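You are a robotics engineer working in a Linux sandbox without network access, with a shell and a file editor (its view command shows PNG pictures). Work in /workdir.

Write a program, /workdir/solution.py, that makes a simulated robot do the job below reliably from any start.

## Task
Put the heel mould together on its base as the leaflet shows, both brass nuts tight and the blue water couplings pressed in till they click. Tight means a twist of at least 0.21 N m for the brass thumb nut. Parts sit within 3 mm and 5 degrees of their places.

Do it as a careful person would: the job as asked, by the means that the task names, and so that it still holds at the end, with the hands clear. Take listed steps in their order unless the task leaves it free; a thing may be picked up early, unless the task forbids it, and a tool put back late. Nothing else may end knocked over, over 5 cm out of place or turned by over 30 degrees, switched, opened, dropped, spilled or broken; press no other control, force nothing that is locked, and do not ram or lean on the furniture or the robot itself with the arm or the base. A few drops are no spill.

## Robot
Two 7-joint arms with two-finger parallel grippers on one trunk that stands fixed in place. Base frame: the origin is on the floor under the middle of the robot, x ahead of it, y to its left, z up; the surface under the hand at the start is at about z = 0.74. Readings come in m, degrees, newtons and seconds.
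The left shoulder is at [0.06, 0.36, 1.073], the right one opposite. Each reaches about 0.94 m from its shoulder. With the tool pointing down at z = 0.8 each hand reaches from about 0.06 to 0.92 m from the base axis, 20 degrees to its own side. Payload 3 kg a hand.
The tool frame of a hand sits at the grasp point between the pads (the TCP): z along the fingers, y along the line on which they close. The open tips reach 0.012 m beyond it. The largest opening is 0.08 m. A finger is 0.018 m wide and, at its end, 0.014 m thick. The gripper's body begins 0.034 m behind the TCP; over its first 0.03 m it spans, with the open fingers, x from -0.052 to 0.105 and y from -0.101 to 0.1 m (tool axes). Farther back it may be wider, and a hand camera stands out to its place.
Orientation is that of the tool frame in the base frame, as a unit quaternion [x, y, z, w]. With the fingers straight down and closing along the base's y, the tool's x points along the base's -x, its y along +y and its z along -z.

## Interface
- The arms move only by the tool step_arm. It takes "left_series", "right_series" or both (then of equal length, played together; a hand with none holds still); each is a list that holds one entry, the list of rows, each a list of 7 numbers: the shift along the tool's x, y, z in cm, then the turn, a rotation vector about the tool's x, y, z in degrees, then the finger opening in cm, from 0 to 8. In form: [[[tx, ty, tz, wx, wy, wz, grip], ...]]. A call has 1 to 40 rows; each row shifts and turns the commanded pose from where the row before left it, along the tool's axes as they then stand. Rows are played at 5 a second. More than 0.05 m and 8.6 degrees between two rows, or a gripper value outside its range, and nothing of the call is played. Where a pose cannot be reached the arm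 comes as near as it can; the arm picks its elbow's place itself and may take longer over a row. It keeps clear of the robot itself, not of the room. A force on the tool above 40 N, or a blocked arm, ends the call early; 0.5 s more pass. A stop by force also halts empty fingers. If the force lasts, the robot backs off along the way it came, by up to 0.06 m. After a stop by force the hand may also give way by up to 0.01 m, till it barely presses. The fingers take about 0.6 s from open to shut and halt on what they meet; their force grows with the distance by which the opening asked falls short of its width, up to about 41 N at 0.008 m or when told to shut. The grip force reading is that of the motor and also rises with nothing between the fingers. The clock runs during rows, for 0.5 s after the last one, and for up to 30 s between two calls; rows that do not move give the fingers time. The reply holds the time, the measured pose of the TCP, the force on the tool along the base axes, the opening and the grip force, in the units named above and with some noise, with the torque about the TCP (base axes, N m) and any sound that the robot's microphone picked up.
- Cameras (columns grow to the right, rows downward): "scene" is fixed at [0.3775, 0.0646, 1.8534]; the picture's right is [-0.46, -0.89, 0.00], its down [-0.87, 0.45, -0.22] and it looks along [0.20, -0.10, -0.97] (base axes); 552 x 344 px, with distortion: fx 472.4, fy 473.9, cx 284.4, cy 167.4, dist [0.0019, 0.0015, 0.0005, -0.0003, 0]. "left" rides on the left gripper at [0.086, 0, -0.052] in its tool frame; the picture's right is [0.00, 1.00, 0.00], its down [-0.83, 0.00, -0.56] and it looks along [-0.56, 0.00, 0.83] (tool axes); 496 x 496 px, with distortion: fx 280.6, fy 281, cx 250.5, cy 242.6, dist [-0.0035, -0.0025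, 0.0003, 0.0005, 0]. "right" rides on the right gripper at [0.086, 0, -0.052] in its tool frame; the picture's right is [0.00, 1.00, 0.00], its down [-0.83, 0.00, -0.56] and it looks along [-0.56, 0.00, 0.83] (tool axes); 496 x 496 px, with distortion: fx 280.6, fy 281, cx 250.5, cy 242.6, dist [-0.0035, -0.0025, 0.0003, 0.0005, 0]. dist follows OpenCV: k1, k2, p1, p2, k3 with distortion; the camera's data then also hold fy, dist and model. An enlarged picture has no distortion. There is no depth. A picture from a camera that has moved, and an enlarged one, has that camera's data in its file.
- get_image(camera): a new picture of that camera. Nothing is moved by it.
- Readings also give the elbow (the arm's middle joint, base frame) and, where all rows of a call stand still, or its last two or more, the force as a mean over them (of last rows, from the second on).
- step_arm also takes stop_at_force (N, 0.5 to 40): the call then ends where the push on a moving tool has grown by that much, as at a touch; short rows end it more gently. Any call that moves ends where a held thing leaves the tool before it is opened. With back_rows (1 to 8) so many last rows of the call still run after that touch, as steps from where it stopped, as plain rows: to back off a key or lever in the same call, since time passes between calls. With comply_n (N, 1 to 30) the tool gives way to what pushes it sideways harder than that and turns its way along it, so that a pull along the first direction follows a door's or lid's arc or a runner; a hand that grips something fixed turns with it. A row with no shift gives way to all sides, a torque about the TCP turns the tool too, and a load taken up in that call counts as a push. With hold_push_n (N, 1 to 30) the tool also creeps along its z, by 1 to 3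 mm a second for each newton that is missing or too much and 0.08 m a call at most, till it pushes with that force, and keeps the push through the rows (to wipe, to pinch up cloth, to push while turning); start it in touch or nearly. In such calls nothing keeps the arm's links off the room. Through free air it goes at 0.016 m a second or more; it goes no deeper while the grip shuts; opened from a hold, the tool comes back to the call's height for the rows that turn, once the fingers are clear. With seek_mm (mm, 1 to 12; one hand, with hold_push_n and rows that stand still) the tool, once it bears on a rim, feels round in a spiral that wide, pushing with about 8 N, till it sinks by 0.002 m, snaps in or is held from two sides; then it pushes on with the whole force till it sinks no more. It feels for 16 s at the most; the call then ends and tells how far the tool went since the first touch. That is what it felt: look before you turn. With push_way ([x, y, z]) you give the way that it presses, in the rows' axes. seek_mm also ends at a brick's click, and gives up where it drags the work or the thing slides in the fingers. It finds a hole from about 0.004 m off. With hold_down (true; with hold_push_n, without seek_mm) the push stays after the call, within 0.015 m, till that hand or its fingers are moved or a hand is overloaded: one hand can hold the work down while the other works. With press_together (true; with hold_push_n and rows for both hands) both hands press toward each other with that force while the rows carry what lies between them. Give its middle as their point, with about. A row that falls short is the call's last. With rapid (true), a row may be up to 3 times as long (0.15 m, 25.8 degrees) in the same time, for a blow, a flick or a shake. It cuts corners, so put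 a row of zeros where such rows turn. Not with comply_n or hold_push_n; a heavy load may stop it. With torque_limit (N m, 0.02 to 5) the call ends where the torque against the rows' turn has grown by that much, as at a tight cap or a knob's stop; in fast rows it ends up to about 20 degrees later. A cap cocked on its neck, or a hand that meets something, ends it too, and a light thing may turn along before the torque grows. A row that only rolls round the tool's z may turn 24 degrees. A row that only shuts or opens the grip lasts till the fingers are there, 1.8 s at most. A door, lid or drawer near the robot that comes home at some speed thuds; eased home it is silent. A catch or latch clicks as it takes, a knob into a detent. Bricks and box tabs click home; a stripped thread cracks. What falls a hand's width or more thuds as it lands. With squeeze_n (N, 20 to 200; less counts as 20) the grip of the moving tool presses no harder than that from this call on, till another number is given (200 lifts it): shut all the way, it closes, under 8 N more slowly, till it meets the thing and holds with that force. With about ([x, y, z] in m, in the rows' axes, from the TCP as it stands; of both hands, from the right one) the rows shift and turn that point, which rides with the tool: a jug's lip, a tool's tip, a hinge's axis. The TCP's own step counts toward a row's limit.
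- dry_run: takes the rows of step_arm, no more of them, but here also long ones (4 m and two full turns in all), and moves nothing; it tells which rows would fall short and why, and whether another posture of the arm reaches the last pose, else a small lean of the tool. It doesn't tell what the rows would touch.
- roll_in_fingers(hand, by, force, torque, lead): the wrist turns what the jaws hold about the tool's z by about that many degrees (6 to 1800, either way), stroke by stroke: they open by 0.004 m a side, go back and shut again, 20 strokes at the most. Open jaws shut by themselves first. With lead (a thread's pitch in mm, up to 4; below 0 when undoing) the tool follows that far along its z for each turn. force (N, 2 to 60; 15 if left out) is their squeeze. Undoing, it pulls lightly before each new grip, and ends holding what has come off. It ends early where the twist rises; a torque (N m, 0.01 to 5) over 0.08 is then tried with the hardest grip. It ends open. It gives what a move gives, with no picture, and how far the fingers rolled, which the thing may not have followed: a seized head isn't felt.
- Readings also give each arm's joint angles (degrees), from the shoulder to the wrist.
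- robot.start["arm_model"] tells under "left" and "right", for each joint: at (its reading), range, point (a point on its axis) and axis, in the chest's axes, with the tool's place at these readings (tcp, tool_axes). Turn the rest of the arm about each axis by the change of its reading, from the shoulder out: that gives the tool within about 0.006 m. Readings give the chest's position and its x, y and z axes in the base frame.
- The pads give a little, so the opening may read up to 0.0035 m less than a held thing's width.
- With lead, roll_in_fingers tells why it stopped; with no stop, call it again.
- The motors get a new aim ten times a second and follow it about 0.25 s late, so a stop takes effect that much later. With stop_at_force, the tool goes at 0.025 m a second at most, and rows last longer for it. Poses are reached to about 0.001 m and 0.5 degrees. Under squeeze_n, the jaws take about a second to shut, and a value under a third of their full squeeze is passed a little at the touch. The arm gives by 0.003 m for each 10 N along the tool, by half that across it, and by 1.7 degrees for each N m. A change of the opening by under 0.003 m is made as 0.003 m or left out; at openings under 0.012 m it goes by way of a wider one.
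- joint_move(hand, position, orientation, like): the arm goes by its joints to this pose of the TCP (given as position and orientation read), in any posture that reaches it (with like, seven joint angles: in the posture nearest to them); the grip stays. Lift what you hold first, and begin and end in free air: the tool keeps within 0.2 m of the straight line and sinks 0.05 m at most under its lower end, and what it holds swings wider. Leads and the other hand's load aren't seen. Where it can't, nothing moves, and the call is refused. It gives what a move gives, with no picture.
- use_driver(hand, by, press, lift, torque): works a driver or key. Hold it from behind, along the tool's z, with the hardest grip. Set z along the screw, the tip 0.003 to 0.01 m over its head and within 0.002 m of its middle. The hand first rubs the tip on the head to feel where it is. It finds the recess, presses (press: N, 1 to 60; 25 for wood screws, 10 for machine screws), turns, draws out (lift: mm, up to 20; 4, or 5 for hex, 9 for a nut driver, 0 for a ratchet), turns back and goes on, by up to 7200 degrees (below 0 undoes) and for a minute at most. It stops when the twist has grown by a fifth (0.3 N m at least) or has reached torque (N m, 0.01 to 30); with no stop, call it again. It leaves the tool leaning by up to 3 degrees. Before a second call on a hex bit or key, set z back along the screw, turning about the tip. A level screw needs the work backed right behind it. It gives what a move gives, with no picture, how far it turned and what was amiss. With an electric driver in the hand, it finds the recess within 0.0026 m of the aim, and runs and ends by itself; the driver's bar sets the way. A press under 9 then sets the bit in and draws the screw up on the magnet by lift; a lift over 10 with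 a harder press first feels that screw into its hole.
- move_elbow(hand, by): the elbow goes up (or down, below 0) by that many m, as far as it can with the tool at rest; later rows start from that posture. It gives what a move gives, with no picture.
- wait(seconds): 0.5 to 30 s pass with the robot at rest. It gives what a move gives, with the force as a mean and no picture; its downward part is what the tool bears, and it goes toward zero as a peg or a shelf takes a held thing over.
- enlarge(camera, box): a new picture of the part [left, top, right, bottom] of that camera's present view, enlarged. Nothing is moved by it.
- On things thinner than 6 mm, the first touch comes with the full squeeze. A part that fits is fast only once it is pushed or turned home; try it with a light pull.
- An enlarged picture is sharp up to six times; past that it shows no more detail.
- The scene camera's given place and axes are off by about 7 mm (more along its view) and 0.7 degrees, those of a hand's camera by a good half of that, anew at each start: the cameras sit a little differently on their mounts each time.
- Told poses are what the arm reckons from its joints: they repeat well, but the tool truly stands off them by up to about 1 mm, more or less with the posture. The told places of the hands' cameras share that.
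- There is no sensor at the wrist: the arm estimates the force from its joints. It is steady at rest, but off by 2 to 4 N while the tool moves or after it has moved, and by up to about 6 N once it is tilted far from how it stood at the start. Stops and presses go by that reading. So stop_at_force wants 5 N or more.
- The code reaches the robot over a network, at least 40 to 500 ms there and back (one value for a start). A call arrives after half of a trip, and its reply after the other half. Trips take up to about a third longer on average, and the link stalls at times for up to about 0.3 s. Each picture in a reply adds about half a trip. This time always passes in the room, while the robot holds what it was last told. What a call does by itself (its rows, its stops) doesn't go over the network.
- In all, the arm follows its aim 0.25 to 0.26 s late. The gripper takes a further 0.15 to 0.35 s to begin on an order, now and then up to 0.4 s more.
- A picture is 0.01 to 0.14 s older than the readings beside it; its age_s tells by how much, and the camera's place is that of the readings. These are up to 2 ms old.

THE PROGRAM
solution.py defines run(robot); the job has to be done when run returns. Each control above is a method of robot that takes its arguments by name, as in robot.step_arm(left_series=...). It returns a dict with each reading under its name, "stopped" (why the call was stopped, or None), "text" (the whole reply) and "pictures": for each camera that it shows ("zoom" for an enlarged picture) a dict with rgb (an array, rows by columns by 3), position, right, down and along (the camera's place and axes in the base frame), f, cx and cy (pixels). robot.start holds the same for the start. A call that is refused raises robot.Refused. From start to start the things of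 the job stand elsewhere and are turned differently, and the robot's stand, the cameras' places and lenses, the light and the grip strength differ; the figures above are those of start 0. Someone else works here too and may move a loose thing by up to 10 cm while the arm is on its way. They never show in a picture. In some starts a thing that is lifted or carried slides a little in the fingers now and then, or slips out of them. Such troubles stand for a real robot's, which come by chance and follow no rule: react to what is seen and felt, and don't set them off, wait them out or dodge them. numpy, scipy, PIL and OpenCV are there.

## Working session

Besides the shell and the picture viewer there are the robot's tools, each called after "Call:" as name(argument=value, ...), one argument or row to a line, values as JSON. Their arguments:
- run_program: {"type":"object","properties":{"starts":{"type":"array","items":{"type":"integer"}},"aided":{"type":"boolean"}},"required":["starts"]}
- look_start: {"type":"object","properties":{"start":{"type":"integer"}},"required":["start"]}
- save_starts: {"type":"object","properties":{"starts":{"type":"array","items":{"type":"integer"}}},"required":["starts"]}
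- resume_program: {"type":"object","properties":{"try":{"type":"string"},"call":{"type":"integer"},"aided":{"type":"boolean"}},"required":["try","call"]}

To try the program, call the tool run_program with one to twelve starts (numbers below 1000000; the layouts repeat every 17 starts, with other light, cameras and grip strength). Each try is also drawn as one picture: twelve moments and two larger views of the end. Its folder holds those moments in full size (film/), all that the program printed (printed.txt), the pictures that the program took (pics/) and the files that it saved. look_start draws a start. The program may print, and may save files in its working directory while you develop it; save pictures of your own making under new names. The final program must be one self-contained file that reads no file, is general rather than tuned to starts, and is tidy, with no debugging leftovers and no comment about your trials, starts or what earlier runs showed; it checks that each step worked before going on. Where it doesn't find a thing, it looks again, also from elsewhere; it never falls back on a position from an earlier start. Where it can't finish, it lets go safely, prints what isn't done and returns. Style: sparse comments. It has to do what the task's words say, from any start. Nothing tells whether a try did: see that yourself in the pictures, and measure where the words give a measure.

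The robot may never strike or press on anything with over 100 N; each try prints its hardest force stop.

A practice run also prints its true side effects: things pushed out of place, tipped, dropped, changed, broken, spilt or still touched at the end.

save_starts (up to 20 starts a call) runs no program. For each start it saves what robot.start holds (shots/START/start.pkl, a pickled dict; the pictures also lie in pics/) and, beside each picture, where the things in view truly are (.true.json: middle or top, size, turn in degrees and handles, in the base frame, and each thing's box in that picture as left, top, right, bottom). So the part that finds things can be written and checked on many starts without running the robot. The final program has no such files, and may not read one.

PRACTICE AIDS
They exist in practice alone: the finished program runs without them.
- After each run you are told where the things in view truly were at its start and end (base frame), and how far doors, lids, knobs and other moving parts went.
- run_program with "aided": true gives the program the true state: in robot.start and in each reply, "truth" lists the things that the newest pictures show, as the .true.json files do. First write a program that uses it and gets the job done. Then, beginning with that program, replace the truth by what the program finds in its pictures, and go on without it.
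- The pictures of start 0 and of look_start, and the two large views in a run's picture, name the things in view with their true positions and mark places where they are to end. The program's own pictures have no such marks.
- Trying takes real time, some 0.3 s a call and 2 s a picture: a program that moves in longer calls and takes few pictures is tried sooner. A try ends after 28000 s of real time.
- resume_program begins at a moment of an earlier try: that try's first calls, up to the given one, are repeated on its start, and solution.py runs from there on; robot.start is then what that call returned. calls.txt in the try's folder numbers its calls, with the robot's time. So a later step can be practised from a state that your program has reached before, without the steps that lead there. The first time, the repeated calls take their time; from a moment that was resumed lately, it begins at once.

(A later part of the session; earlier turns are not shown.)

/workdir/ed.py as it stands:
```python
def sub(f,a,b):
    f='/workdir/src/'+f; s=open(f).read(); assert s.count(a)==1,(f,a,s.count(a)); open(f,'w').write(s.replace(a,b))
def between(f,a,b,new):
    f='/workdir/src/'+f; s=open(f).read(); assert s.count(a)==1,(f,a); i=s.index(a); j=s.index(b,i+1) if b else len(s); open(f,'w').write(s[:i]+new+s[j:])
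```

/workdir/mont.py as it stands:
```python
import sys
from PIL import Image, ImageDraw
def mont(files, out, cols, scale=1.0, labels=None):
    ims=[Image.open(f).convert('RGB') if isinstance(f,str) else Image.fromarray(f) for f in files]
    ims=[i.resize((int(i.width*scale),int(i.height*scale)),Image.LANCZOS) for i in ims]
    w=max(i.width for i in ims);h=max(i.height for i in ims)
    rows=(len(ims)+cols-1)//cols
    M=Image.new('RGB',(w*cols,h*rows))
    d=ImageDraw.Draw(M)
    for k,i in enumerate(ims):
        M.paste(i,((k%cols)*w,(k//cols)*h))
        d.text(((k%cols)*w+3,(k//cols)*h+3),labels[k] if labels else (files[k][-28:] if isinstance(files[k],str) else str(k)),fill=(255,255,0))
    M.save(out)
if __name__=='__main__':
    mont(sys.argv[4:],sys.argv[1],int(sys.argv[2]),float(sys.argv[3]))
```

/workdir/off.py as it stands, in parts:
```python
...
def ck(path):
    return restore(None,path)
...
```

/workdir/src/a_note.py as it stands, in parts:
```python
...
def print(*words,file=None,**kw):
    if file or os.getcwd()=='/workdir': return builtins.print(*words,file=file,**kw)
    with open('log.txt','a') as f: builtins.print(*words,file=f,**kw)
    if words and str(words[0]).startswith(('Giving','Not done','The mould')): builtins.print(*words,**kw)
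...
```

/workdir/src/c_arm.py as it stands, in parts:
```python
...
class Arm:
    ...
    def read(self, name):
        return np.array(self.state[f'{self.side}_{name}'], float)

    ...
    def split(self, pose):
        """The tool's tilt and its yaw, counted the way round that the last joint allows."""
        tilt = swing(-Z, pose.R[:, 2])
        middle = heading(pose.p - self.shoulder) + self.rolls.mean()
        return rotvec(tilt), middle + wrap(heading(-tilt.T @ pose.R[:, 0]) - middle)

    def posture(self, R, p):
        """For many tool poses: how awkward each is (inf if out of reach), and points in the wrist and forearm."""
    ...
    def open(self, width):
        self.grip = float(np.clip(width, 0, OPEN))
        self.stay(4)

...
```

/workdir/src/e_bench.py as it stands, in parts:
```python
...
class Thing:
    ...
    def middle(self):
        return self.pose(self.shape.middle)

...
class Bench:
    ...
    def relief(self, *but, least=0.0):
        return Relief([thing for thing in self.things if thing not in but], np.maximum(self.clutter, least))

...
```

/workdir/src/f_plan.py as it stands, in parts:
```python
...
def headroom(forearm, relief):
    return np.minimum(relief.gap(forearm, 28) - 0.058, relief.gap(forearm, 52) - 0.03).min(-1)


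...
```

```bash
cd /workdir; pgrep -af sim2 | head; for t in $(cat S17); do [ v/o_$t.txt -nt p4.py ] && cat v/o_$t.txt; done | cut -c1-150 | grep -v '^      ' 
```

```text
5067 /bin/bash ./all.sh sim2.py
5070 xargs -P2 -I{} sh -c python3 sim2.py {}  > v/o_{}.txt 2>&1
5115 sh -c python3 sim2.py 024_start59  > v/o_024_start59.txt 2>&1
5119 sh -c python3 sim2.py 024_start60  > v/o_024_start60.txt 2>&1
--- L 0
done
--- L 1
done
--- L 2
seat core rest 1 [ 0.14 -0.07] ok 4 18s
sprue bush rest 1 [ 0.12 -0.03] ok 4 28s
Retrying: no grip is found on the sprue bush
sprue bush rest 2 [ 0.1  -0.11] FAIL SEARCH sprue bush[array([ 0.83 0 1s
done
--- L 3
done
--- L 4
done
--- L 5
locking block rest 1 [-0.02  0.2 ] ok 3 53s
done
--- L 6
thumb nut rest 1 [ 0.12 -0.1 ] ok 4 8s
done
--- L 7
thumb nut rest 1 [ 0.15 -0.08] ok 4 9s
done
--- L 8
seat core rest 1 [ 0.14 -0.03] ok 4 16s
```

```bash
cd /workdir && cat > k3.py <<'E'
exec(open('off.py').read())
job=ck('028_start84/ck_417.1.pkl'); a=job.arms[0]; rel=job.bench.relief()
for l in open('runs/028_start84/arm.txt').readlines()[44:46]:
    w=l.split(); v=np.array(w[1:],float); p,Rm=v[:3],Rotation.from_rotvec(v[3:6]).as_matrix(); q=v[9:16]
    a.state['left_position']=p; a.state['left_orientation']=Rotation.from_matrix(Rm).as_quat(); a.state['left_joint angles']=q
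    F=a.forearm+(0,0,.792-p[2]); print(F.round(3),headroom(F,rel),a.posture(Rm[None],p[None])[0])
print([(t.shape.name,t.middle.round(2)) for t in job.bench.things if np.linalg.norm((t.middle-F[0])[:2])<.15])
E
python3 k3.py
```

```text
[[0.457 0.127 0.829]
 [0.439 0.06  0.799]
 [0.417 0.107 0.895]
 [0.4   0.04  0.865]
 [0.378 0.087 0.962]
 [0.361 0.02  0.932]] -0.015811059112501753 [inf]
[[0.46  0.141 0.835]
 [0.437 0.082 0.796]
 [0.417 0.116 0.898]
 [0.394 0.056 0.859]
 [0.375 0.091 0.961]
 [0.352 0.031 0.922]] -0.0019963885776074844 [inf]
[('cavity block', array([0.5 , 0.2 , 0.77])), ('seat core', array([0.48, 0.03, 0.75])), ('locking block', array([0.53, 0.27, 0.76])), ('thumb nut', array([0.58, 0.16, 0.75])), ('cover plate', array([0.34, 0.09, 0.75]))]
```

```bash
cd /workdir && ps aux | grep -E 'sim2|all.sh' | grep -v grep; cat v/all2.txt | tail -30; wc -l src/*.py; cat build.sh all.sh; ls runs | tail -12
```

```text
agent     5067  0.0  0.1   5260  4216 ?        S    22:51   0:00 /bin/bash ./all.sh sim2.py
agent     5070  0.0  0.0   3660  2408 ?        S    22:51   0:00 xargs -P2 -I{} sh -c python3 sim2.py {}  > v/o_{}.txt 2>&1
agent     5119  0.0  0.1   5260  4180 ?        S    23:06   0:00 sh -c python3 sim2.py 024_start60  > v/o_024_start60.txt 2>&1
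agent     5261  0.0  0.1   5260  4232 ?        S    23:08   0:00 sh -c python3 sim2.py 024_start61  > v/o_024_start61.txt 2>&1
   236 src/a_geom.py
    47 src/a_note.py
   116 src/b_parts.py
   197 src/c_arm.py
   270 src/d_sight.py
   370 src/e_bench.py
   310 src/f_plan.py
   397 src/g_work.py
   242 src/h_job.py
  2185 total
#!/bin/bash
cat src/[a-y]_*.py "$@" > solution.py
#!/bin/bash
# all.sh script [args]: run on all 17 stored surveys -> v/o_TRY.txt
s=$1; shift; export OMP_NUM_THREADS=1 OPENBLAS_NUM_THREADS=1
tr ' ' '\n' < S17 | xargs -P2 -I{} sh -c "python3 $s {} $* > v/o_{}.txt 2>&1"
for t in $(cat S17); do cat v/o_$t.txt; done
026_start76
026_start77
026_start78
027_start3
028_start79
028_start80
028_start81
028_start82
028_start83
028_start84
028_start85
028_start92
```

```bash
cd /workdir && cat src/a_geom.py src/a_note.py src/b_parts.py src/c_arm.py
```

```text
"""Assembles the two-cavity heel mould. Parts are found by fitting edge models to the hand cameras' pictures."""
import collections
import contextlib
import functools
import itertools

import cv2
import numpy as np
from scipy.optimize import least_squares
from scipy.spatial import ConvexHull
from scipy.spatial.transform import Rotation

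MM = 1e-3
X, Y, Z = np.eye(3)
MAT, GREY, DARK, BRASS, COPPER, BLUE, WOOD = range(7)


def unit(v):
    v = np.asarray(v, float)
    return v / np.maximum(np.linalg.norm(v, axis=-1, keepdims=True), 1e-12)


def turn(axis, degrees):
    return Rotation.from_rotvec(unit(axis) * np.radians(degrees)).as_matrix()


def rotvec(R):
    return Rotation.from_matrix(R).as_rotvec()


def angle(a, b):
    return float(np.degrees(np.arccos(np.clip(unit(a) @ unit(b), -1, 1))))


def heading(v):
    return float(np.degrees(np.arctan2(v[1], v[0])))


def level(degrees):
    return np.array([np.cos(np.radians(degrees)), np.sin(np.radians(degrees)), 0.0])


def wrap(degrees):
    return (degrees + 180) % 360 - 180


def grid(*ticks):
    return np.stack(np.meshgrid(*ticks, indexing='ij'), -1).reshape(-1, len(ticks)).astype(float)


def corners(lo, hi):
    return grid(*zip(lo, hi))


def circle(r, z, at, n):
    t = np.arange(n) * 2 * np.pi / n
    return np.c_[at[0] + r * np.cos(t), at[1] + r * np.sin(t), 0 * t + z]


def ramp(x, zero, one):
    return np.clip((x - zero) / (one - zero), 0, 1)


def swing(a, b):
    """The shortest rotation that takes direction a to b."""
    axis = np.cross(a, b)
    if np.linalg.norm(axis) < 1e-9:
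        axis = np.cross(a, X if abs(unit(a)[0]) < 0.9 else Y)
    return turn(axis, angle(a, b))


class Pose:
    def __init__(self, R=None, p=(0, 0, 0)):
        self.R = np.eye(3) if R is None else np.asarray(R, float)
        self.p = np.array(p, float)

    def __matmul__(self, other):
        return Pose(self.R @ other.R, self.R @ other.p + self.p)

    def __call__(self, points):
        return np.asarray(points, float) @ self.R.T + self.p

    def inv(self):
        return Pose(self.R.T, -self.R.T @ self.p)

    def local(self, points):
        return (np.asarray(points, float) - self.p) @ self.R

    def shifted(self, d):
        return Pose(self.R, self.p + d)

    def turned(self, R, pivot):
        return Pose(R @ self.R, pivot + R @ (self.p - pivot))

    def twisted(self, twist, pivot):
        return self.turned(Rotation.from_rotvec(twist[3:]).as_matrix(), pivot).shifted(twist[:3])


class Shape:
    """Solids, surface points and visible edges of a thing; given in mm, kept in m."""

    def __init__(self, name='', pitch=2.5):
        self.name, self.pitch = name, pitch
        self.boxes, self.lathes, self.bores, self.tubes, self.pieces = [], [], [], [], []
        self.points, self.tangents, self.skin, self.normals = np.zeros((4, 0, 3))
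        self.stuff = np.zeros(0, int)

    def spread(self, length, least=2):
        n = max(least, int(round(length / self.pitch)))
        return (np.arange(n) + 0.5) / n

    def edge(self, points, tangents):
        self.points = np.vstack([self.points, points * MM])
        self.tangents = np.vstack([self.tangents, np.broadcast_to(tangents, points.shape)])
        return self

    def line(self, a, b):
        d = np.subtract(b, a)
        return self.edge(a + np.outer(self.spread(np.linalg.norm(d)), d), unit(d))

    def ring(self, r, z, at=(0, 0), arc=(0, 360)):
        t = np.radians(arc[0] + self.spread(r * np.radians(arc[1] - arc[0]), 10) * (arc[1] - arc[0]))
        return self.edge(np.c_[at[0] + r * np.cos(t), at[1] + r * np.sin(t), 0 * t + z], np.c_[-np.sin(t), np.cos(t), 0 * t])

    def frame(self, x, y, z):
        for s in (-1, 1):
            self.line((-x, s * y, z), (x, s * y, z)).line((s * x, -y, z), (s * x, y, z))
        return self

    def posts(self, x, y, z0, z1):
        for s, t in itertools.product((-1, 1), repeat=2):
            self.line((s * x, t * y, z0), (s * x, t * y, z1))
        return self

    def coat(self, points, normals, stuff):
        self.skin = np.vstack([self.skin, points * MM])
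        self.normals = np.vstack([self.normals, np.broadcast_to(normals, points.shape)])
        self.stuff = np.r_[self.stuff, np.full(len(points), stuff)]
        return self

    def box(self, a, b, stuff=GREY):
        lo, hi = np.minimum(a, b), np.maximum(a, b)
        self.boxes.append((lo * MM, hi * MM))
        self.pieces.append(corners(lo, hi) * MM)
        for axis, (end, sign) in itertools.product(range(3), ((lo, -1), (hi, 1))):
            ticks = [[end[i]] if i == axis else lo[i] + self.spread(hi[i] - lo[i]) * (hi[i] - lo[i]) for i in range(3)]
            self.coat(grid(*ticks), sign * np.eye(3)[axis], stuff)
        return self

    def lathe(self, profile, stuff, at=(0, 0), rings=(), tubes=()):
        """A turned body from (radius, height) pairs; rings and tubes index its visible rims and flanks."""
        r, z = np.array(profile, float).T
        self.lathes.append((np.array(at) * MM, r * MM, z * MM))
        self.pieces.append(np.vstack([circle(a * 1.01, b, at, 16) for a, b in profile]) * MM)
        closed = np.vstack([(0, z[0]), profile, (0, z[-1])])
        for a, b in zip(closed, closed[1:]):
            out, up = unit((b[1] - a[1], a[0] - b[0]))
            for radius, height in a + np.outer(self.spread(np.linalg.norm(b - a), 1), b - a):
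                n = 4 * len(self.spread(radius * np.pi / 2))
                self.coat(circle(radius, height, at, n), circle(out, up, (0, 0), n), stuff)
        for i in rings:
            self.ring(r[i], z[i], at)
        self.tubes += [(np.array(at) * MM, r[i] * MM, (z[i] + self.spread(z[i + 1] - z[i]) * (z[i + 1] - z[i])) * MM)
                       for i in tubes]
        return self

    def bore(self, profile, at=(0, 0)):
        r, z = np.array(profile, float).T
        self.bores.append((np.array(at) * MM, r * MM, z * MM))
        return self

    def done(self, rests=(0,), period=0):
        """rests: the tilts in which it can lie; period: the turn about z that leaves it unchanged, 0 if any does."""
        outer = self.inside(self.skin - 0.2 * MM * self.normals) & ~self.inside(self.skin + 0.2 * MM * self.normals)
        order = np.random.default_rng(0).permutation(np.flatnonzero(outer))
        self.skin, self.normals, self.stuff = self.skin[order], self.normals[order], self.stuff[order]
        self.hull = np.vstack(self.pieces)
        self.middle = (self.hull.min(0) + self.hull.max(0)) / 2
        self.radius = np.linalg.norm(self.hull - self.middle, axis=1).max()
        self.rests = [turn(Y, rest) if np.isscalar(rest) else rest for rest in rests]
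        self.tilts = ([turn(axis, degrees) @ rest for rest in self.rests for axis in (X, Y) for degrees in (-36, -22, -10, 10, 22, 36)]
                      if period else [turn(Y, degrees) for degrees in np.arange(10, 175, np.degrees(8 * MM / self.radius))])
        self.period, self.play = period, (10 if period else 5) * MM
        bulk = self.middle + grid(*[np.linspace(-0.48, 0.48, 20)] * 3) * np.ptp(self.hull, axis=0)
        self.centre = bulk[self.inside(bulk)].mean(0) * (period == 360, 0, 1)
        return self

    def inside(self, p, skin=0.0):
        def within(at, r, z, s):
            near = (p[..., 2] > z[0] + s) & (p[..., 2] < z[-1] - s) & (np.abs(p[..., 1] - at[1]) < r.max() - s)
            q = p[near]
            near[near] = np.hypot(q[:, 0] - at[0], q[:, 1] - at[1]) < np.interp(q[:, 2], z, r) - s
            return near
        hit = np.zeros(p.shape[:-1], bool)
        for lo, hi in self.boxes:
            hit |= ((p > lo + skin) & (p < hi - skin)).all(-1)
        for body in self.lathes:
            hit |= within(*body, skin)
        for body in self.bores:
            hit &= ~within(*body, -skin)
        return hit

    def outline(self, eye):
        """Edge points and their tangents, with the flanks of round bodies as seen from the eye."""
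        points, tangents = [self.points], [self.tangents]
        for at, r, z in self.tubes:
            d = eye[:2] - at
            if np.linalg.norm(d) > 2 * r:
                for a in np.arctan2(d[1], d[0]) + np.array([-1, 1]) * np.arccos(r / np.linalg.norm(d)):
                    points.append(np.c_[0 * z + at[0] + r * np.cos(a), 0 * z + at[1] + r * np.sin(a), z])
                    tangents.append(np.outer(0 * z + 1, Z))
        return np.vstack(points), np.vstack(tangents)

    def resting(self, R, spot, floor):
        """The pose with this attitude, the middle over the spot and the lowest point on the floor."""
        middle = R @ self.middle
        return Pose(R, (spot[0] - middle[0], spot[1] - middle[1], floor - (self.hull @ R[2]).min()))

    def copies(self, pose):
        """The poses in which it looks the same."""
        return [pose @ Pose(turn(Z, degrees)) for degrees in range(0, 360, self.period or 15)]

    def nearest(self, pose, like):
        """Of those, the one closest to another."""
        if not self.period:
            return Pose(swing(like.R[:, 2], pose.R[:, 2]) @ like.R, pose.p)
        return max(self.copies(pose), key=lambda copy: np.trace(copy.R.T @ like.R))

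    def apart(self, a, b):
        """How far two poses differ, in mm and degrees."""
        a = self.nearest(a, b)
        return np.linalg.norm(a(self.middle) - b(self.middle)) / MM, np.degrees(np.linalg.norm(rotvec(a.R @ b.R.T)))

    def alike(self, a, b, leeway=1):
        shift, turned = self.apart(a, b)
        return shift < 2.5 * leeway and turned < 4 * leeway


import pickle, time
import builtins, os
def print(*words,file=None,**kw):
    if file or os.getcwd()=='/workdir': return builtins.print(*words,file=file,**kw)
    with open('log.txt','a') as f: builtins.print(*words,file=f,**kw)
    if words and str(words[0]).startswith(('Giving','Not done','The mould')): builtins.print(*words,**kw)
def note(*words):
    print(*[np.round(w, 2) if isinstance(w, (float, np.floating)) else w for w in words])
CAP=[3600]; CALLS=[0]; SHOTS=[0]; T0=time.time()
def note_view(arm):
    with open('views.txt','a') as f: print(arm.side,arm.width,arm.state['clock'],file=f)
def note_arm(arm):
    arm.posture(*stacked([arm.pose]))
    with open('arm.txt','a') as f: builtins.print(arm.side,*arm.pose.p.round(3),*rotvec(arm.pose.R).round(3),*np.round(np.ravel(arm.dbg),3),*arm.read('joint angles'),*arm.read('elbow'),file=f)
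def desc(T):
    yaw=heading(T.R[:,1])-90; return f'yaw {wrap(yaw):.0f} lean {np.degrees(np.arcsin(T.R[2,0])):.0f} z {(T.p[2]-TABLE)*1e3:.1f}'
def rgb_of(view): return np.clip(np.exp(view.log/View.LOG)-14,0,255)
def shot(view,things,name):
    im=cv2.resize((255*(rgb_of(view)/255.)**0.75).astype(np.uint8),None,fx=2,fy=2)
    for sh,T in things:
        for s in sights(sh,T,[view],Relief.BARE):
            P=T(s.points); t=s.tangents@T.R.T*sh.pitch*MM*.3
            for a,b in zip(view.pixel(P-t),view.pixel(P+t)):
                cv2.line(im,tuple((((a+.5)*2-.5)*16).astype(int).tolist()),tuple((((b+.5)*2-.5)*16).astype(int).tolist()),(255,0,0),1,cv2.LINE_AA,4)
    SHOTS[0]+=1; cv2.imwrite(f's{SHOTS[0]:03d}_{name}.jpg',im[::-1,::-1,::-1]); print(f'  s{SHOTS[0]:03d}',end='')
def checkpoint(job):
    SLOTS=[s for step in STEPS for s in step]; W=job.bench; st=job.arms[0].state
    name=f"ck_{st['clock']:.1f}.pkl"
    pickle.dump(dict(things=[(t.shape.name,t.pose.R,t.pose.p,SLOTS.index(t.slot) if t.slot else None,{k:v for k,v in t.__dict__.items() if k not in ('shape','pose','slot')}) for t in W.things],
        clutter=(W.clutter[::2,::2]/MM).round().astype(np.uint8),top=np.packbits(W.top),leads=W.leads,
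        arms=[(a.mount.R,a.mount.p,a.lens.R,a.lens.p,a.grip,a.aim.R,a.aim.p,a.cast) for a in job.arms],
        state={k:v for k,v in st.items() if k!='pictures'},pictures={k:{q:(w if q!='rgb' else w.shape) for q,w in v.items()} for k,v in st['pictures'].items()}),open(name,'wb'))
    print('CK',name,'real',round(time.time()-T0))
    if st['clock']>CAP[0]: raise SystemExit('dev time cap')
def restore(robot,path):
    c=pickle.load(open('/workdir/runs/'+path,'rb')); SLOTS=[s for step in STEPS for s in step]
    SH={s.name:s for s in (BASE,PLATE,CAVITY,PIN,LOCK,SEAT,PILLAR,NUT,SPRUE,COUPLING,RACK,LEAFLET)}
    class R: pass
    r=R(); r.start=dict(c['state'],pictures={k:dict(v,rgb=np.zeros(v['rgb'],np.uint8)) for k,v in c['pictures'].items()}); job=Job(r); W=job.bench
    for a,(mR,mp,lR,lp,g,aR,ap,*cast) in zip(job.arms,c['arms']): a.cast=cast[0] if cast else (0,0); a.robot,a.mount,a.lens,a.grip,a.aim=robot,Pose(mR,mp),Pose(lR,lp),g,Pose(aR,ap)
    for n,Rm,p,s,more in c['things']:
        t=W.add(SH[n],Pose(Rm,p)); t.slot=SLOTS[s] if s is not None else None; t.__dict__.update(more)
    W.base=W.things[0]; W.leads=c['leads']; W.top=np.unpackbits(c['top'])[:W.top.size].reshape(W.top.shape)
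    W.clutter=cv2.resize(c['clutter'].astype(np.float32)*MM,Relief.SIZE[::-1],interpolation=cv2.INTER_NEAREST)
    return job


TABLE = 0.74
HOLE_Y, PORT_Y, BUSH_Y, STUD_Y = 32.4, 64, 96, 128
PLATE_Z = 83.6
SIDES = (turn(Y, 90), turn(Y, -90), turn(X, 90), turn(X, -90))


def make_base():
    s = Shape('base', 4).box((-45, -150, 0), (45, 150, 20), DARK).frame(45, 150, 20).box((-28, -3, 20), (28, 3, 32.4), DARK)
    for k in (-1, 1):
        s.box((k * 27.4, -82, 20), (k * 35.4, 82, 32.4), DARK).box((-28, k * 76, 20), (28, k * 82, 32.4), DARK)
        for x, z in ((27.4, 20), (28.9, 32.4), (33.9, 32.4)):
            s.line((k * x, -72, z), (k * x, 72, z))
        s.ring(8.25, 20, (0, k * HOLE_Y)).bore([(8.25, 6), (8.25, 20.5)], (0, k * HOLE_Y))
        s.lathe([(12, 20), (12, 32.5)], BRASS, (0, k * BUSH_Y), (1,), (0,)).ring(8.05, 32.5, (0, k * BUSH_Y))
        s.bore([(7.2, 6), (7.2, 31.2), (8.2, 32.8)], (0, k * BUSH_Y))
        s.lathe([(9, 20), (9, PLATE_Z)], GREY, (0, k * STUD_Y), (1,), (0,))
        s.lathe([(4, PLATE_Z), (4, 110), (3, 111.6)], GREY, (0, k * STUD_Y), (2,), (0,))
        s.ring(4.9, 21.2, (-33, k * 138)).ring(4.9, 21.2, (33, k * 138))
    return s.done(period=180)


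def make_plate():
    s = Shape('cover plate', 4).box((-26, -143, 0), (26, 143, 12)).frame(26, 143, 12).frame(26, 143, 0)
    for k in (-1, 1):
        for y, r in ((HOLE_Y, 5.75), (BUSH_Y, 7.3), (STUD_Y, 4.7)):
            s.ring(r, 12, (0, k * y)).bore([(r, -1), (r, 13)], (0, k * y))
        s.lathe([(8.8, 12), (8.8, 16)], BLUE, (0, k * PORT_Y), (0, 1)).ring(4.8, 16, (0, k * PORT_Y))
        s.bore([(4.05, -1), (4.05, 15), (4.9, 16.3)], (0, k * PORT_Y))
    return s.done(period=180)


def make_cavity():
    """The open face is toward +x."""
    s = Shape('cavity block').box((-14.5, -27, 0), (14.5, 27, 52)).posts(14.5, 27, 0, 52)
    s.bore([(8.5, -1), (8.5, 10), (5, 11), (6, 20), (21.5, 46), (21.5, 53)], (14.5, 0))
    for z, r, depth in ((0, 8.5, 10), (52, 21.5, 46)):
        s.line((-14.5, -27, z), (-14.5, 27, z)).ring(r, z, (14.5, 0), (90, 270))
        for k in (-1, 1):
            s.line((-14.5, k * 27, z), (14.5, k * 27, z)).line((14.5, k * 27, z), (14.5, k * r, z))
            s.line((14.5, k * r, z), (14.5, k * r, depth))
    return s.done((0, 180, *SIDES), 360)


def make_leaflet():
    """The foot edge lies along y; the sheet leans back toward +x."""
    s, up = Shape('leaflet', 8), turn(Y, -58) @ X
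    s.line((0, -210, 2), (0, 210, 2)).coat(np.array([up * t + Y * y for t, y in grid((4, 12), range(-205, 206, 10))]), Z, GREY)
    for k in (-1, 1):
        s.line(k * 210 * Y, k * 210 * Y + 150 * up)
    for t in range(0, 310, 3):
        s.boxes.append((np.array([t * up[0], -211, 0]) * MM, np.array([(t + 3) * up[0] + 1, 211, (t + 3) * up[2]]) * MM))
    s.pieces = [corners(*box) for box in s.boxes] + [corners((0.16, -0.211, 0), (0.2, 0.211, 0.26))]
    s.hull, s.middle, s.radius, s.boxes = np.vstack(s.pieces), np.zeros(3), 0.25, []
    return s


BASE, PLATE, CAVITY, LEAFLET = make_base(), make_plate(), make_cavity(), make_leaflet()
RACK = (Shape('rack', 4).box((-22, -82, 0), (22, 82, 26), WOOD).frame(22, 82, 26).frame(22, 82, 0)
        .bore([(7.6, 4), (7.6, 27)], (0, -60)).bore([(7.6, 4), (7.6, 27)], (0, 60)).bore([(6, 4), (6, 27)]).done(period=180))
PIN = (Shape('core pin', 2).lathe([(7, 0), (7.9, 1.5), (7.9, 23.6), (7, 24.6)], DARK, rings=(1, 2, 3), tubes=(1,))
       .lathe([(1.8, 24.6), (1.8, 35), (1, 36)], GREY, tubes=(0,)).done((0, 90)))
LOCK = (Shape('locking block').box((-7, -27, 4), (7, 27, 41.5), BRASS).frame(7, 27, 4).frame(7, 27, 41.5).posts(7, 27, 4, 41.5)
        .box((-5, -25, 0), (5, 25, 4), BRASS).frame(5, 25, 0).box((-6.5, -26.5, 41.5), (6.5, 26.5, 42), BRASS).frame(6.5, 26.5, 42)
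        .done((0, 180, SIDES[0], SIDES[2]), 180))
SEAT = (Shape('seat core').lathe([(19, 0), (21, 2), (21, 5.4)], DARK, rings=(0,))
        .lathe([(24, 5.4), (24, 15.5), (23.1, 16.5)], DARK, rings=(0, 1, 2), tubes=(0,))
        .ring(7.5, 16.5).ring(6.5, 0).bore([(6.5, -1), (6.5, 15.5), (7.7, 16.8)]).done((0, 180, 90)))
PILLAR = Shape('guide pillar').lathe([(5, 0), (7, 3), (7, 93), (5, 96)], GREY, rings=(0, 3), tubes=(1,)).done((90, 0))
NUT = (Shape('thumb nut', 2).lathe([(8.8, 0), (8.8, 7.8)], BRASS, rings=(0,), tubes=(0,))
       .lathe([(15.2, 7.8), (15.2, 17.8), (14, 19)], BRASS, rings=(0, 1, 2), tubes=(0,))
       .ring(5.1, 19).ring(5.1, 0).bore([(5.1, -1), (5.1, 20)]).done((0, 180, 90, 50.5)))
SPRUE = (Shape('sprue bush', 2).lathe([(4, 0), (5.15, 2), (5.15, 20.2)], COPPER, rings=(0,), tubes=(1,))
         .lathe([(11, 20.2), (11, 32.2), (10, 33.4)], COPPER, rings=(0, 1, 2), tubes=(0,))
         .ring(2.9, 33.4).bore([(2.9, 25), (2.9, 34)]).done((0, 180, 90, 72)))
COUPLING = (Shape('water coupling', 2).lathe([(2.9, 0), (3.85, 1.4), (3.85, 11)], BRASS, rings=(0, 2), tubes=(1,))
            .lathe([(8.5, 11), (8.5, 27.1), (6.8, 29)], BLUE, rings=(0, 1, 2), tubes=(0,))
            .lathe([(4.4, 29), (4.4, 33.5), (3.4, 35)], BRASS, rings=(0, 2), tubes=(0,)).done((90, 0, 180)))


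def hand_pieces(opening):
    """Convex pieces of the gripper in its own frame: four of the fingers, then body, sensor box, camera and wrist."""
    w, pieces = opening / MM / 2, []
    for k in (-1, 1):
        knuckle = corners((-9.3, k * (w + 6), -6), (9.3, k * (w + 14.5), -5))
        pieces.append(np.vstack([knuckle, corners((-8.8, k * w, -5.5), (8.8, k * (w + 13), 12))]))
        pieces.append(np.vstack([knuckle, corners((-10.5, k * (w + 11), -35), (10.5, k * (w + 26.5), -24))]))
    pieces += [corners((-22, -104, -100), (22, 104, -32.5)), corners((-54, -19.5, -85), (-20, 19.5, -42.5)),
               corners((-13, -13, -27), (13, 13, -1)) @ turn(Y, -34.2).T + (86, 0, -52),
               np.vstack([corners((80, -7, -77), (84, 7, -64)), corners((20, -7, -102), (24, 7, -89))]),
               corners((-35, -112, -140), (35, 112, -100)),
               np.vstack([circle(52, z, (0, 0), 12) for z in (-102, -260)])]
    return [piece * MM for piece in pieces]


class Slot:
    """A part's place on its host. entry: the height over it from which the part is guided;
    aside: how far outward it comes down; shorts: the heights over it at which it may be let go;
    tight: the height below which it has to be pressed or screwed."""

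    def __init__(self, shape, host, y, z, entry, yaw=0, aside=0, shorts=(0,), tight=0):
        self.shape, self.host, self.entry, self.shorts, self.tight = shape, host, entry * MM, shorts, tight * MM
        self.local, self.aside = Pose(turn(Z, np.sign(y) * yaw), (0, y * MM, z * MM)), np.sign(y) * aside * MM * Y
        self.name = shape.name if y == 0 else f'{shape.name} at {y:+.0f} mm'


def pair(shape, host, y, *sizes, **more):
    return [Slot(shape, host, k * y, *sizes, **more) for k in (1, -1)]


STEPS = [pair(PIN, BASE, HOLE_Y, 6, 14, shorts=(0, 3, 6)),
         pair(CAVITY, BASE, HOLE_Y - 14.5, 20, 22, 90), pair(CAVITY, BASE, HOLE_Y + 14.5, 20, 52, -90, 2),
         pair(LOCK, BASE, 68.8, 20, 52, 90, 2), pair(SEAT, BASE, HOLE_Y, 66.6, 5.4),
         pair(PILLAR, BASE, BUSH_Y, 6, 26.5), [Slot(PLATE, BASE, 0, PLATE_Z, 28)], pair(NUT, PLATE, STUD_Y, 12, 16, tight=11.5),
         pair(SPRUE, PLATE, HOLE_Y, -8.2, 20.2, shorts=(0, 4, 8), tight=16.5), pair(COUPLING, PLATE, PORT_Y, 5, 11, shorts=(0, 4), tight=8)]


DOWN = np.diag([-1.0, 1.0, -1.0])
OPEN = 0.08
EASY_JOINTS = (0, -25, 0, 137, 0, 68, 0)


class Trouble(Exception):
    """A step did not go as planned."""


class Mishap(Trouble):
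    """A part slipped or was moved, through no fault of the plan."""


class Halt(Exception):
    """The job cannot go on."""


def attitude(yaw, lean=0.0):
    """Fingers down, the camera toward the robot at yaw 0; a lean over 0 lifts the camera's side."""
    return turn(Z, yaw) @ turn(Y, lean) @ DOWN


class Arm:
    def __init__(self, robot, state, side):
        self.robot, self.state, self.side = robot, state, side
        model = state['arm_model'][side]
        self.shoulder = np.add(state['chest position'], model['point'][0])
        self.sign, self.sense = np.sign(self.shoulder[1]), -np.sign(np.dot(model['axis'][6], model['tool_axes'][2]))
        self.rolls = np.sort(self.sense * np.array(model['range'][6]))
        self.grip, self.aim, self.snaps = OPEN, self.pose, 0
        picture = state['pictures'][side]
        camera = np.transpose([picture['right'], picture['down'], picture['along']])
        self.lens = self.pose.inv() @ Pose(Rotation.from_matrix(camera).as_matrix(), picture['position'])
        self.mount, self.cast = Pose(), colour_cast(picture['rgb'])

    def read(self, name):
        return np.array(self.state[f'{self.side}_{name}'], float)

    @property
    def pose(self):
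        return Pose(Rotation.from_quat(self.read('orientation')).as_matrix(), self.read('position'))

    def call(self, control, **arguments):
        try:
            reply = getattr(self.robot, control)(**arguments)
        except self.robot.Refused as refusal:
            raise Trouble(f'the robot refused: {refusal}')
        self.state.update({k: v for k, v in reply.items() if k != 'pictures'})
        if 'heard' in reply['text']: note('  HEARD', self.heard, self.state['clock'])
        self.snaps += any(sound in reply['text'] for sound in ('snap', 'click'))
        return reply

    def act(self, control, **arguments):
        """A control that moves the hand by itself."""
        reply = self.call(control, hand=self.side, **arguments)
        self.aim = self.pose
        return reply

    def split(self, pose):
        """The tool's tilt and its yaw, counted the way round that the last joint allows."""
        tilt = swing(-Z, pose.R[:, 2])
        middle = heading(pose.p - self.shoulder) + self.rolls.mean()
        return rotvec(tilt), middle + wrap(heading(-tilt.T @ pose.R[:, 0]) - middle)

    def posture(self, R, p):
        """For many tool poses: how awkward each is (inf if out of reach), and points in the wrist and forearm."""
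        z = R[..., 2]
        wrist = flange = p - 0.207 * z - self.shoulder
        for _ in range(6):
            span = np.linalg.norm(wrist, axis=1, keepdims=True)
            out = wrist / span
            up = unit(Z - out * out[:, 2:])
            drop = np.arccos(np.clip((0.3928 ** 2 + span ** 2 - 0.3266 ** 2) / (2 * 0.3928 * span), -1, 1)) + np.radians(12.1)
            forearm = out * np.cos(drop) - up * np.sin(drop)
            back = unit(z * (forearm * z).sum(1, keepdims=True) - forearm)
            wrist = 0.3 * wrist + 0.7 * (flange + 0.088 * back)
        span = np.linalg.norm(wrist, axis=1)
        bend = np.degrees(np.arccos(np.clip((forearm * z).sum(1), -1, 1)))
        roll = np.degrees(np.arctan2((R[..., 1] * back).sum(1), (R[..., 0] * back).sum(1)))
        roll = np.abs(wrap(roll - self.rolls.mean())) - np.ptp(self.rolls) / 2
        near = np.linalg.norm((p - self.shoulder)[:, :2], axis=1)
        twist = np.degrees(np.arccos(np.clip((np.cross(back, z) * np.cross(out, up)).sum(1), -1, 1)))
        cost = (1.5 * ramp(span, 0.68, 0.716) + ramp(span, 0.36, 0.27) + ramp(bend, 30, 12) + 1.5 * ramp(roll, -40, -12)
                + 4 * ramp(twist, 55, 110) + ramp(near, 0.42, 0.3) + 2 * ramp(-p[:, 1] * self.sign, 0, 0.3))
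        cost[(span > 0.716) | (span < 0.27) | (bend < 12) | (bend > 150) | (roll > -12) | (twist > 130) | (near < 0.3)] = np.inf
        self.dbg = span, bend, roll
        return cost, self.limb(self.shoulder + wrist, forearm, np.cross(back, z))

    def limb(self, wrist, along, hinge):
        return np.stack([wrist - a * along + b * self.sign * hinge for a in (0, 0.08, 0.16) for b in (0, 0.075)], -2)

    @property
    def forearm(self):
        """Those points as they stand now, by the joints' readings."""
        bend, roll = self.read('joint angles')[5:]
        back, z = self.pose.R @ level(self.sense * roll), self.pose.R[:, 2]
        return self.limb(self.pose.p - 0.207 * z + 0.088 * back, turn(np.cross(back, z), bend) @ z, np.cross(back, z))

    def between(self, a, b, step, bend):
        (tilt_a, yaw_a), (tilt_b, yaw_b) = self.split(a), self.split(b)
        tilting, yawing = np.degrees(np.linalg.norm(tilt_b - tilt_a)), abs(yaw_b - yaw_a)
        turning = np.sqrt(tilting ** 2 + yawing ** 2 + tilting * yawing * max(map(np.linalg.norm, (tilt_a, tilt_b))))
        n = int(np.ceil(max(np.linalg.norm(b.p - a.p) / step, turning / bend, 1)))
        return [Pose(Rotation.from_rotvec(tilt_a + t * (tilt_b - tilt_a)).as_matrix() @ attitude(yaw_a + t * (yaw_b - yaw_a)),
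                     a.p + t * (b.p - a.p)) for t in np.arange(1, n + 1) / n]

    def rows(self, stops, step, bend):
        rows, at = [], self.aim
        for stop in stops:
            for pose in self.between(at, stop, step, bend):
                move, at = at.inv() @ pose, pose
                rows.append([*(move.p * 100), *np.degrees(rotvec(move.R)), self.grip * 100])
        return np.array(rows).tolist()

    def play(self, rows, end, **options):
        """Rows start from the commanded pose, which is not told: it is reckoned, and drawn toward the readings."""
        for i in range(0, len(rows), 40):
            reply = self.call('step_arm', **{self.side + '_series': [rows[i:i + 40]]}, **options)
            if reply['stopped']:
                break
        miss = np.r_[self.pose.p - end.p, rotvec(self.pose.R @ end.R.T)]
        lost = reply['stopped'] or 'hold_push_n' in options or np.linalg.norm(miss[:3]) > 6 * MM
        self.aim = self.pose if lost else end.twisted(0.25 * miss, end.p)
        return reply

    def look(self, point, span):
        """An enlarged picture about the point, that wide there."""
        picture = self.state['pictures'][self.side]
        q = (self.pose @ self.lens @ self.mount).local(point)
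        size = np.array(picture['rgb'].shape[1::-1]) - 1
        half = np.clip(span / 2 * picture['f'] / q[2], size.min() / 12 + 1, size.min() / 2)
        middle = np.clip(np.array([picture['cx'], picture['cy']]) + picture['f'] * q[:2] / q[2], half, size - half)
        return self.view(*(middle - half), *(middle + half))

    def view(self, *box):
        note_view(self)
        return View(self.robot.enlarge(camera=self.side, box=[int(v) for v in box])['pictures']['zoom'], self)

    def aiming(self, point, distance, R):
        """The tool pose in which the camera looks straight at the point."""
        return Pose(R, point - R @ self.lens(distance * Z))

    def go(self, *stops, step=0.04, bend=8.0, **options):
        return self.play(self.rows(stops, step, bend), stops[-1], **options)

    def can(self, *stops):
        """Whether the robot says that it reaches all of these in turn."""
        try:
            reply = self.robot.dry_run(**{self.side + '_series': [self.rows(stops, 0.25, 40)]})
        except self.robot.Refused as refusal:
            note('  dry refused', refusal)
            return False
        if 'fall short' in reply['text']:
            note('  dry', reply['text'][:200])
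        return 'fall short' not in reply['text']

    def stay(self, n=2, **options):
        return self.go(*[self.aim] * n, **options)

    def open(self, width):
        self.grip = float(np.clip(width, 0, OPEN))
        self.stay(4)

    def press(self, force, rows=10, **options):
        """Pushes straight down, however the tool leans."""
        return self.stay(rows, hold_push_n=force, push_way=(-self.aim.R[2]).tolist(), **options)

    @property
    def heard(self):
        return ' | '.join(l for l in self.state['text'].split('\n') if not l.startswith(('left_', 'right_', 'chest', 'clock', 'stopped', 'left ', 'right ')))

    @property
    def width(self):
        return float(self.read('gripper_width'))

    @property
    def home(self):
        return Pose(attitude(self.sign * 20), (0.45, self.sign * 0.5, TABLE + 0.38))

    @property
    def swivel(self):
        """How far the elbow has swung aside from its highest place."""
        out = unit(self.pose((0, 0, -0.207)) - self.shoulder)
        return angle(np.cross(out, Z), np.cross(out, self.read('elbow') - self.shoulder))

    @property
    def is_wound(self):
        return self.swivel > 30 or np.abs(self.read('joint angles')[[0, 2]]).max() > 65

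    def unwind(self):
        self.act('joint_move', position=self.home.p.tolist(), orientation=Rotation.from_matrix(self.home.R).as_quat().tolist(),
                 like=list(EASY_JOINTS))

    def effort(self, pose):
        return np.linalg.norm(pose.p - self.pose.p) + abs(self.split(pose)[1] - self.split(self.pose)[1]) / 300
```

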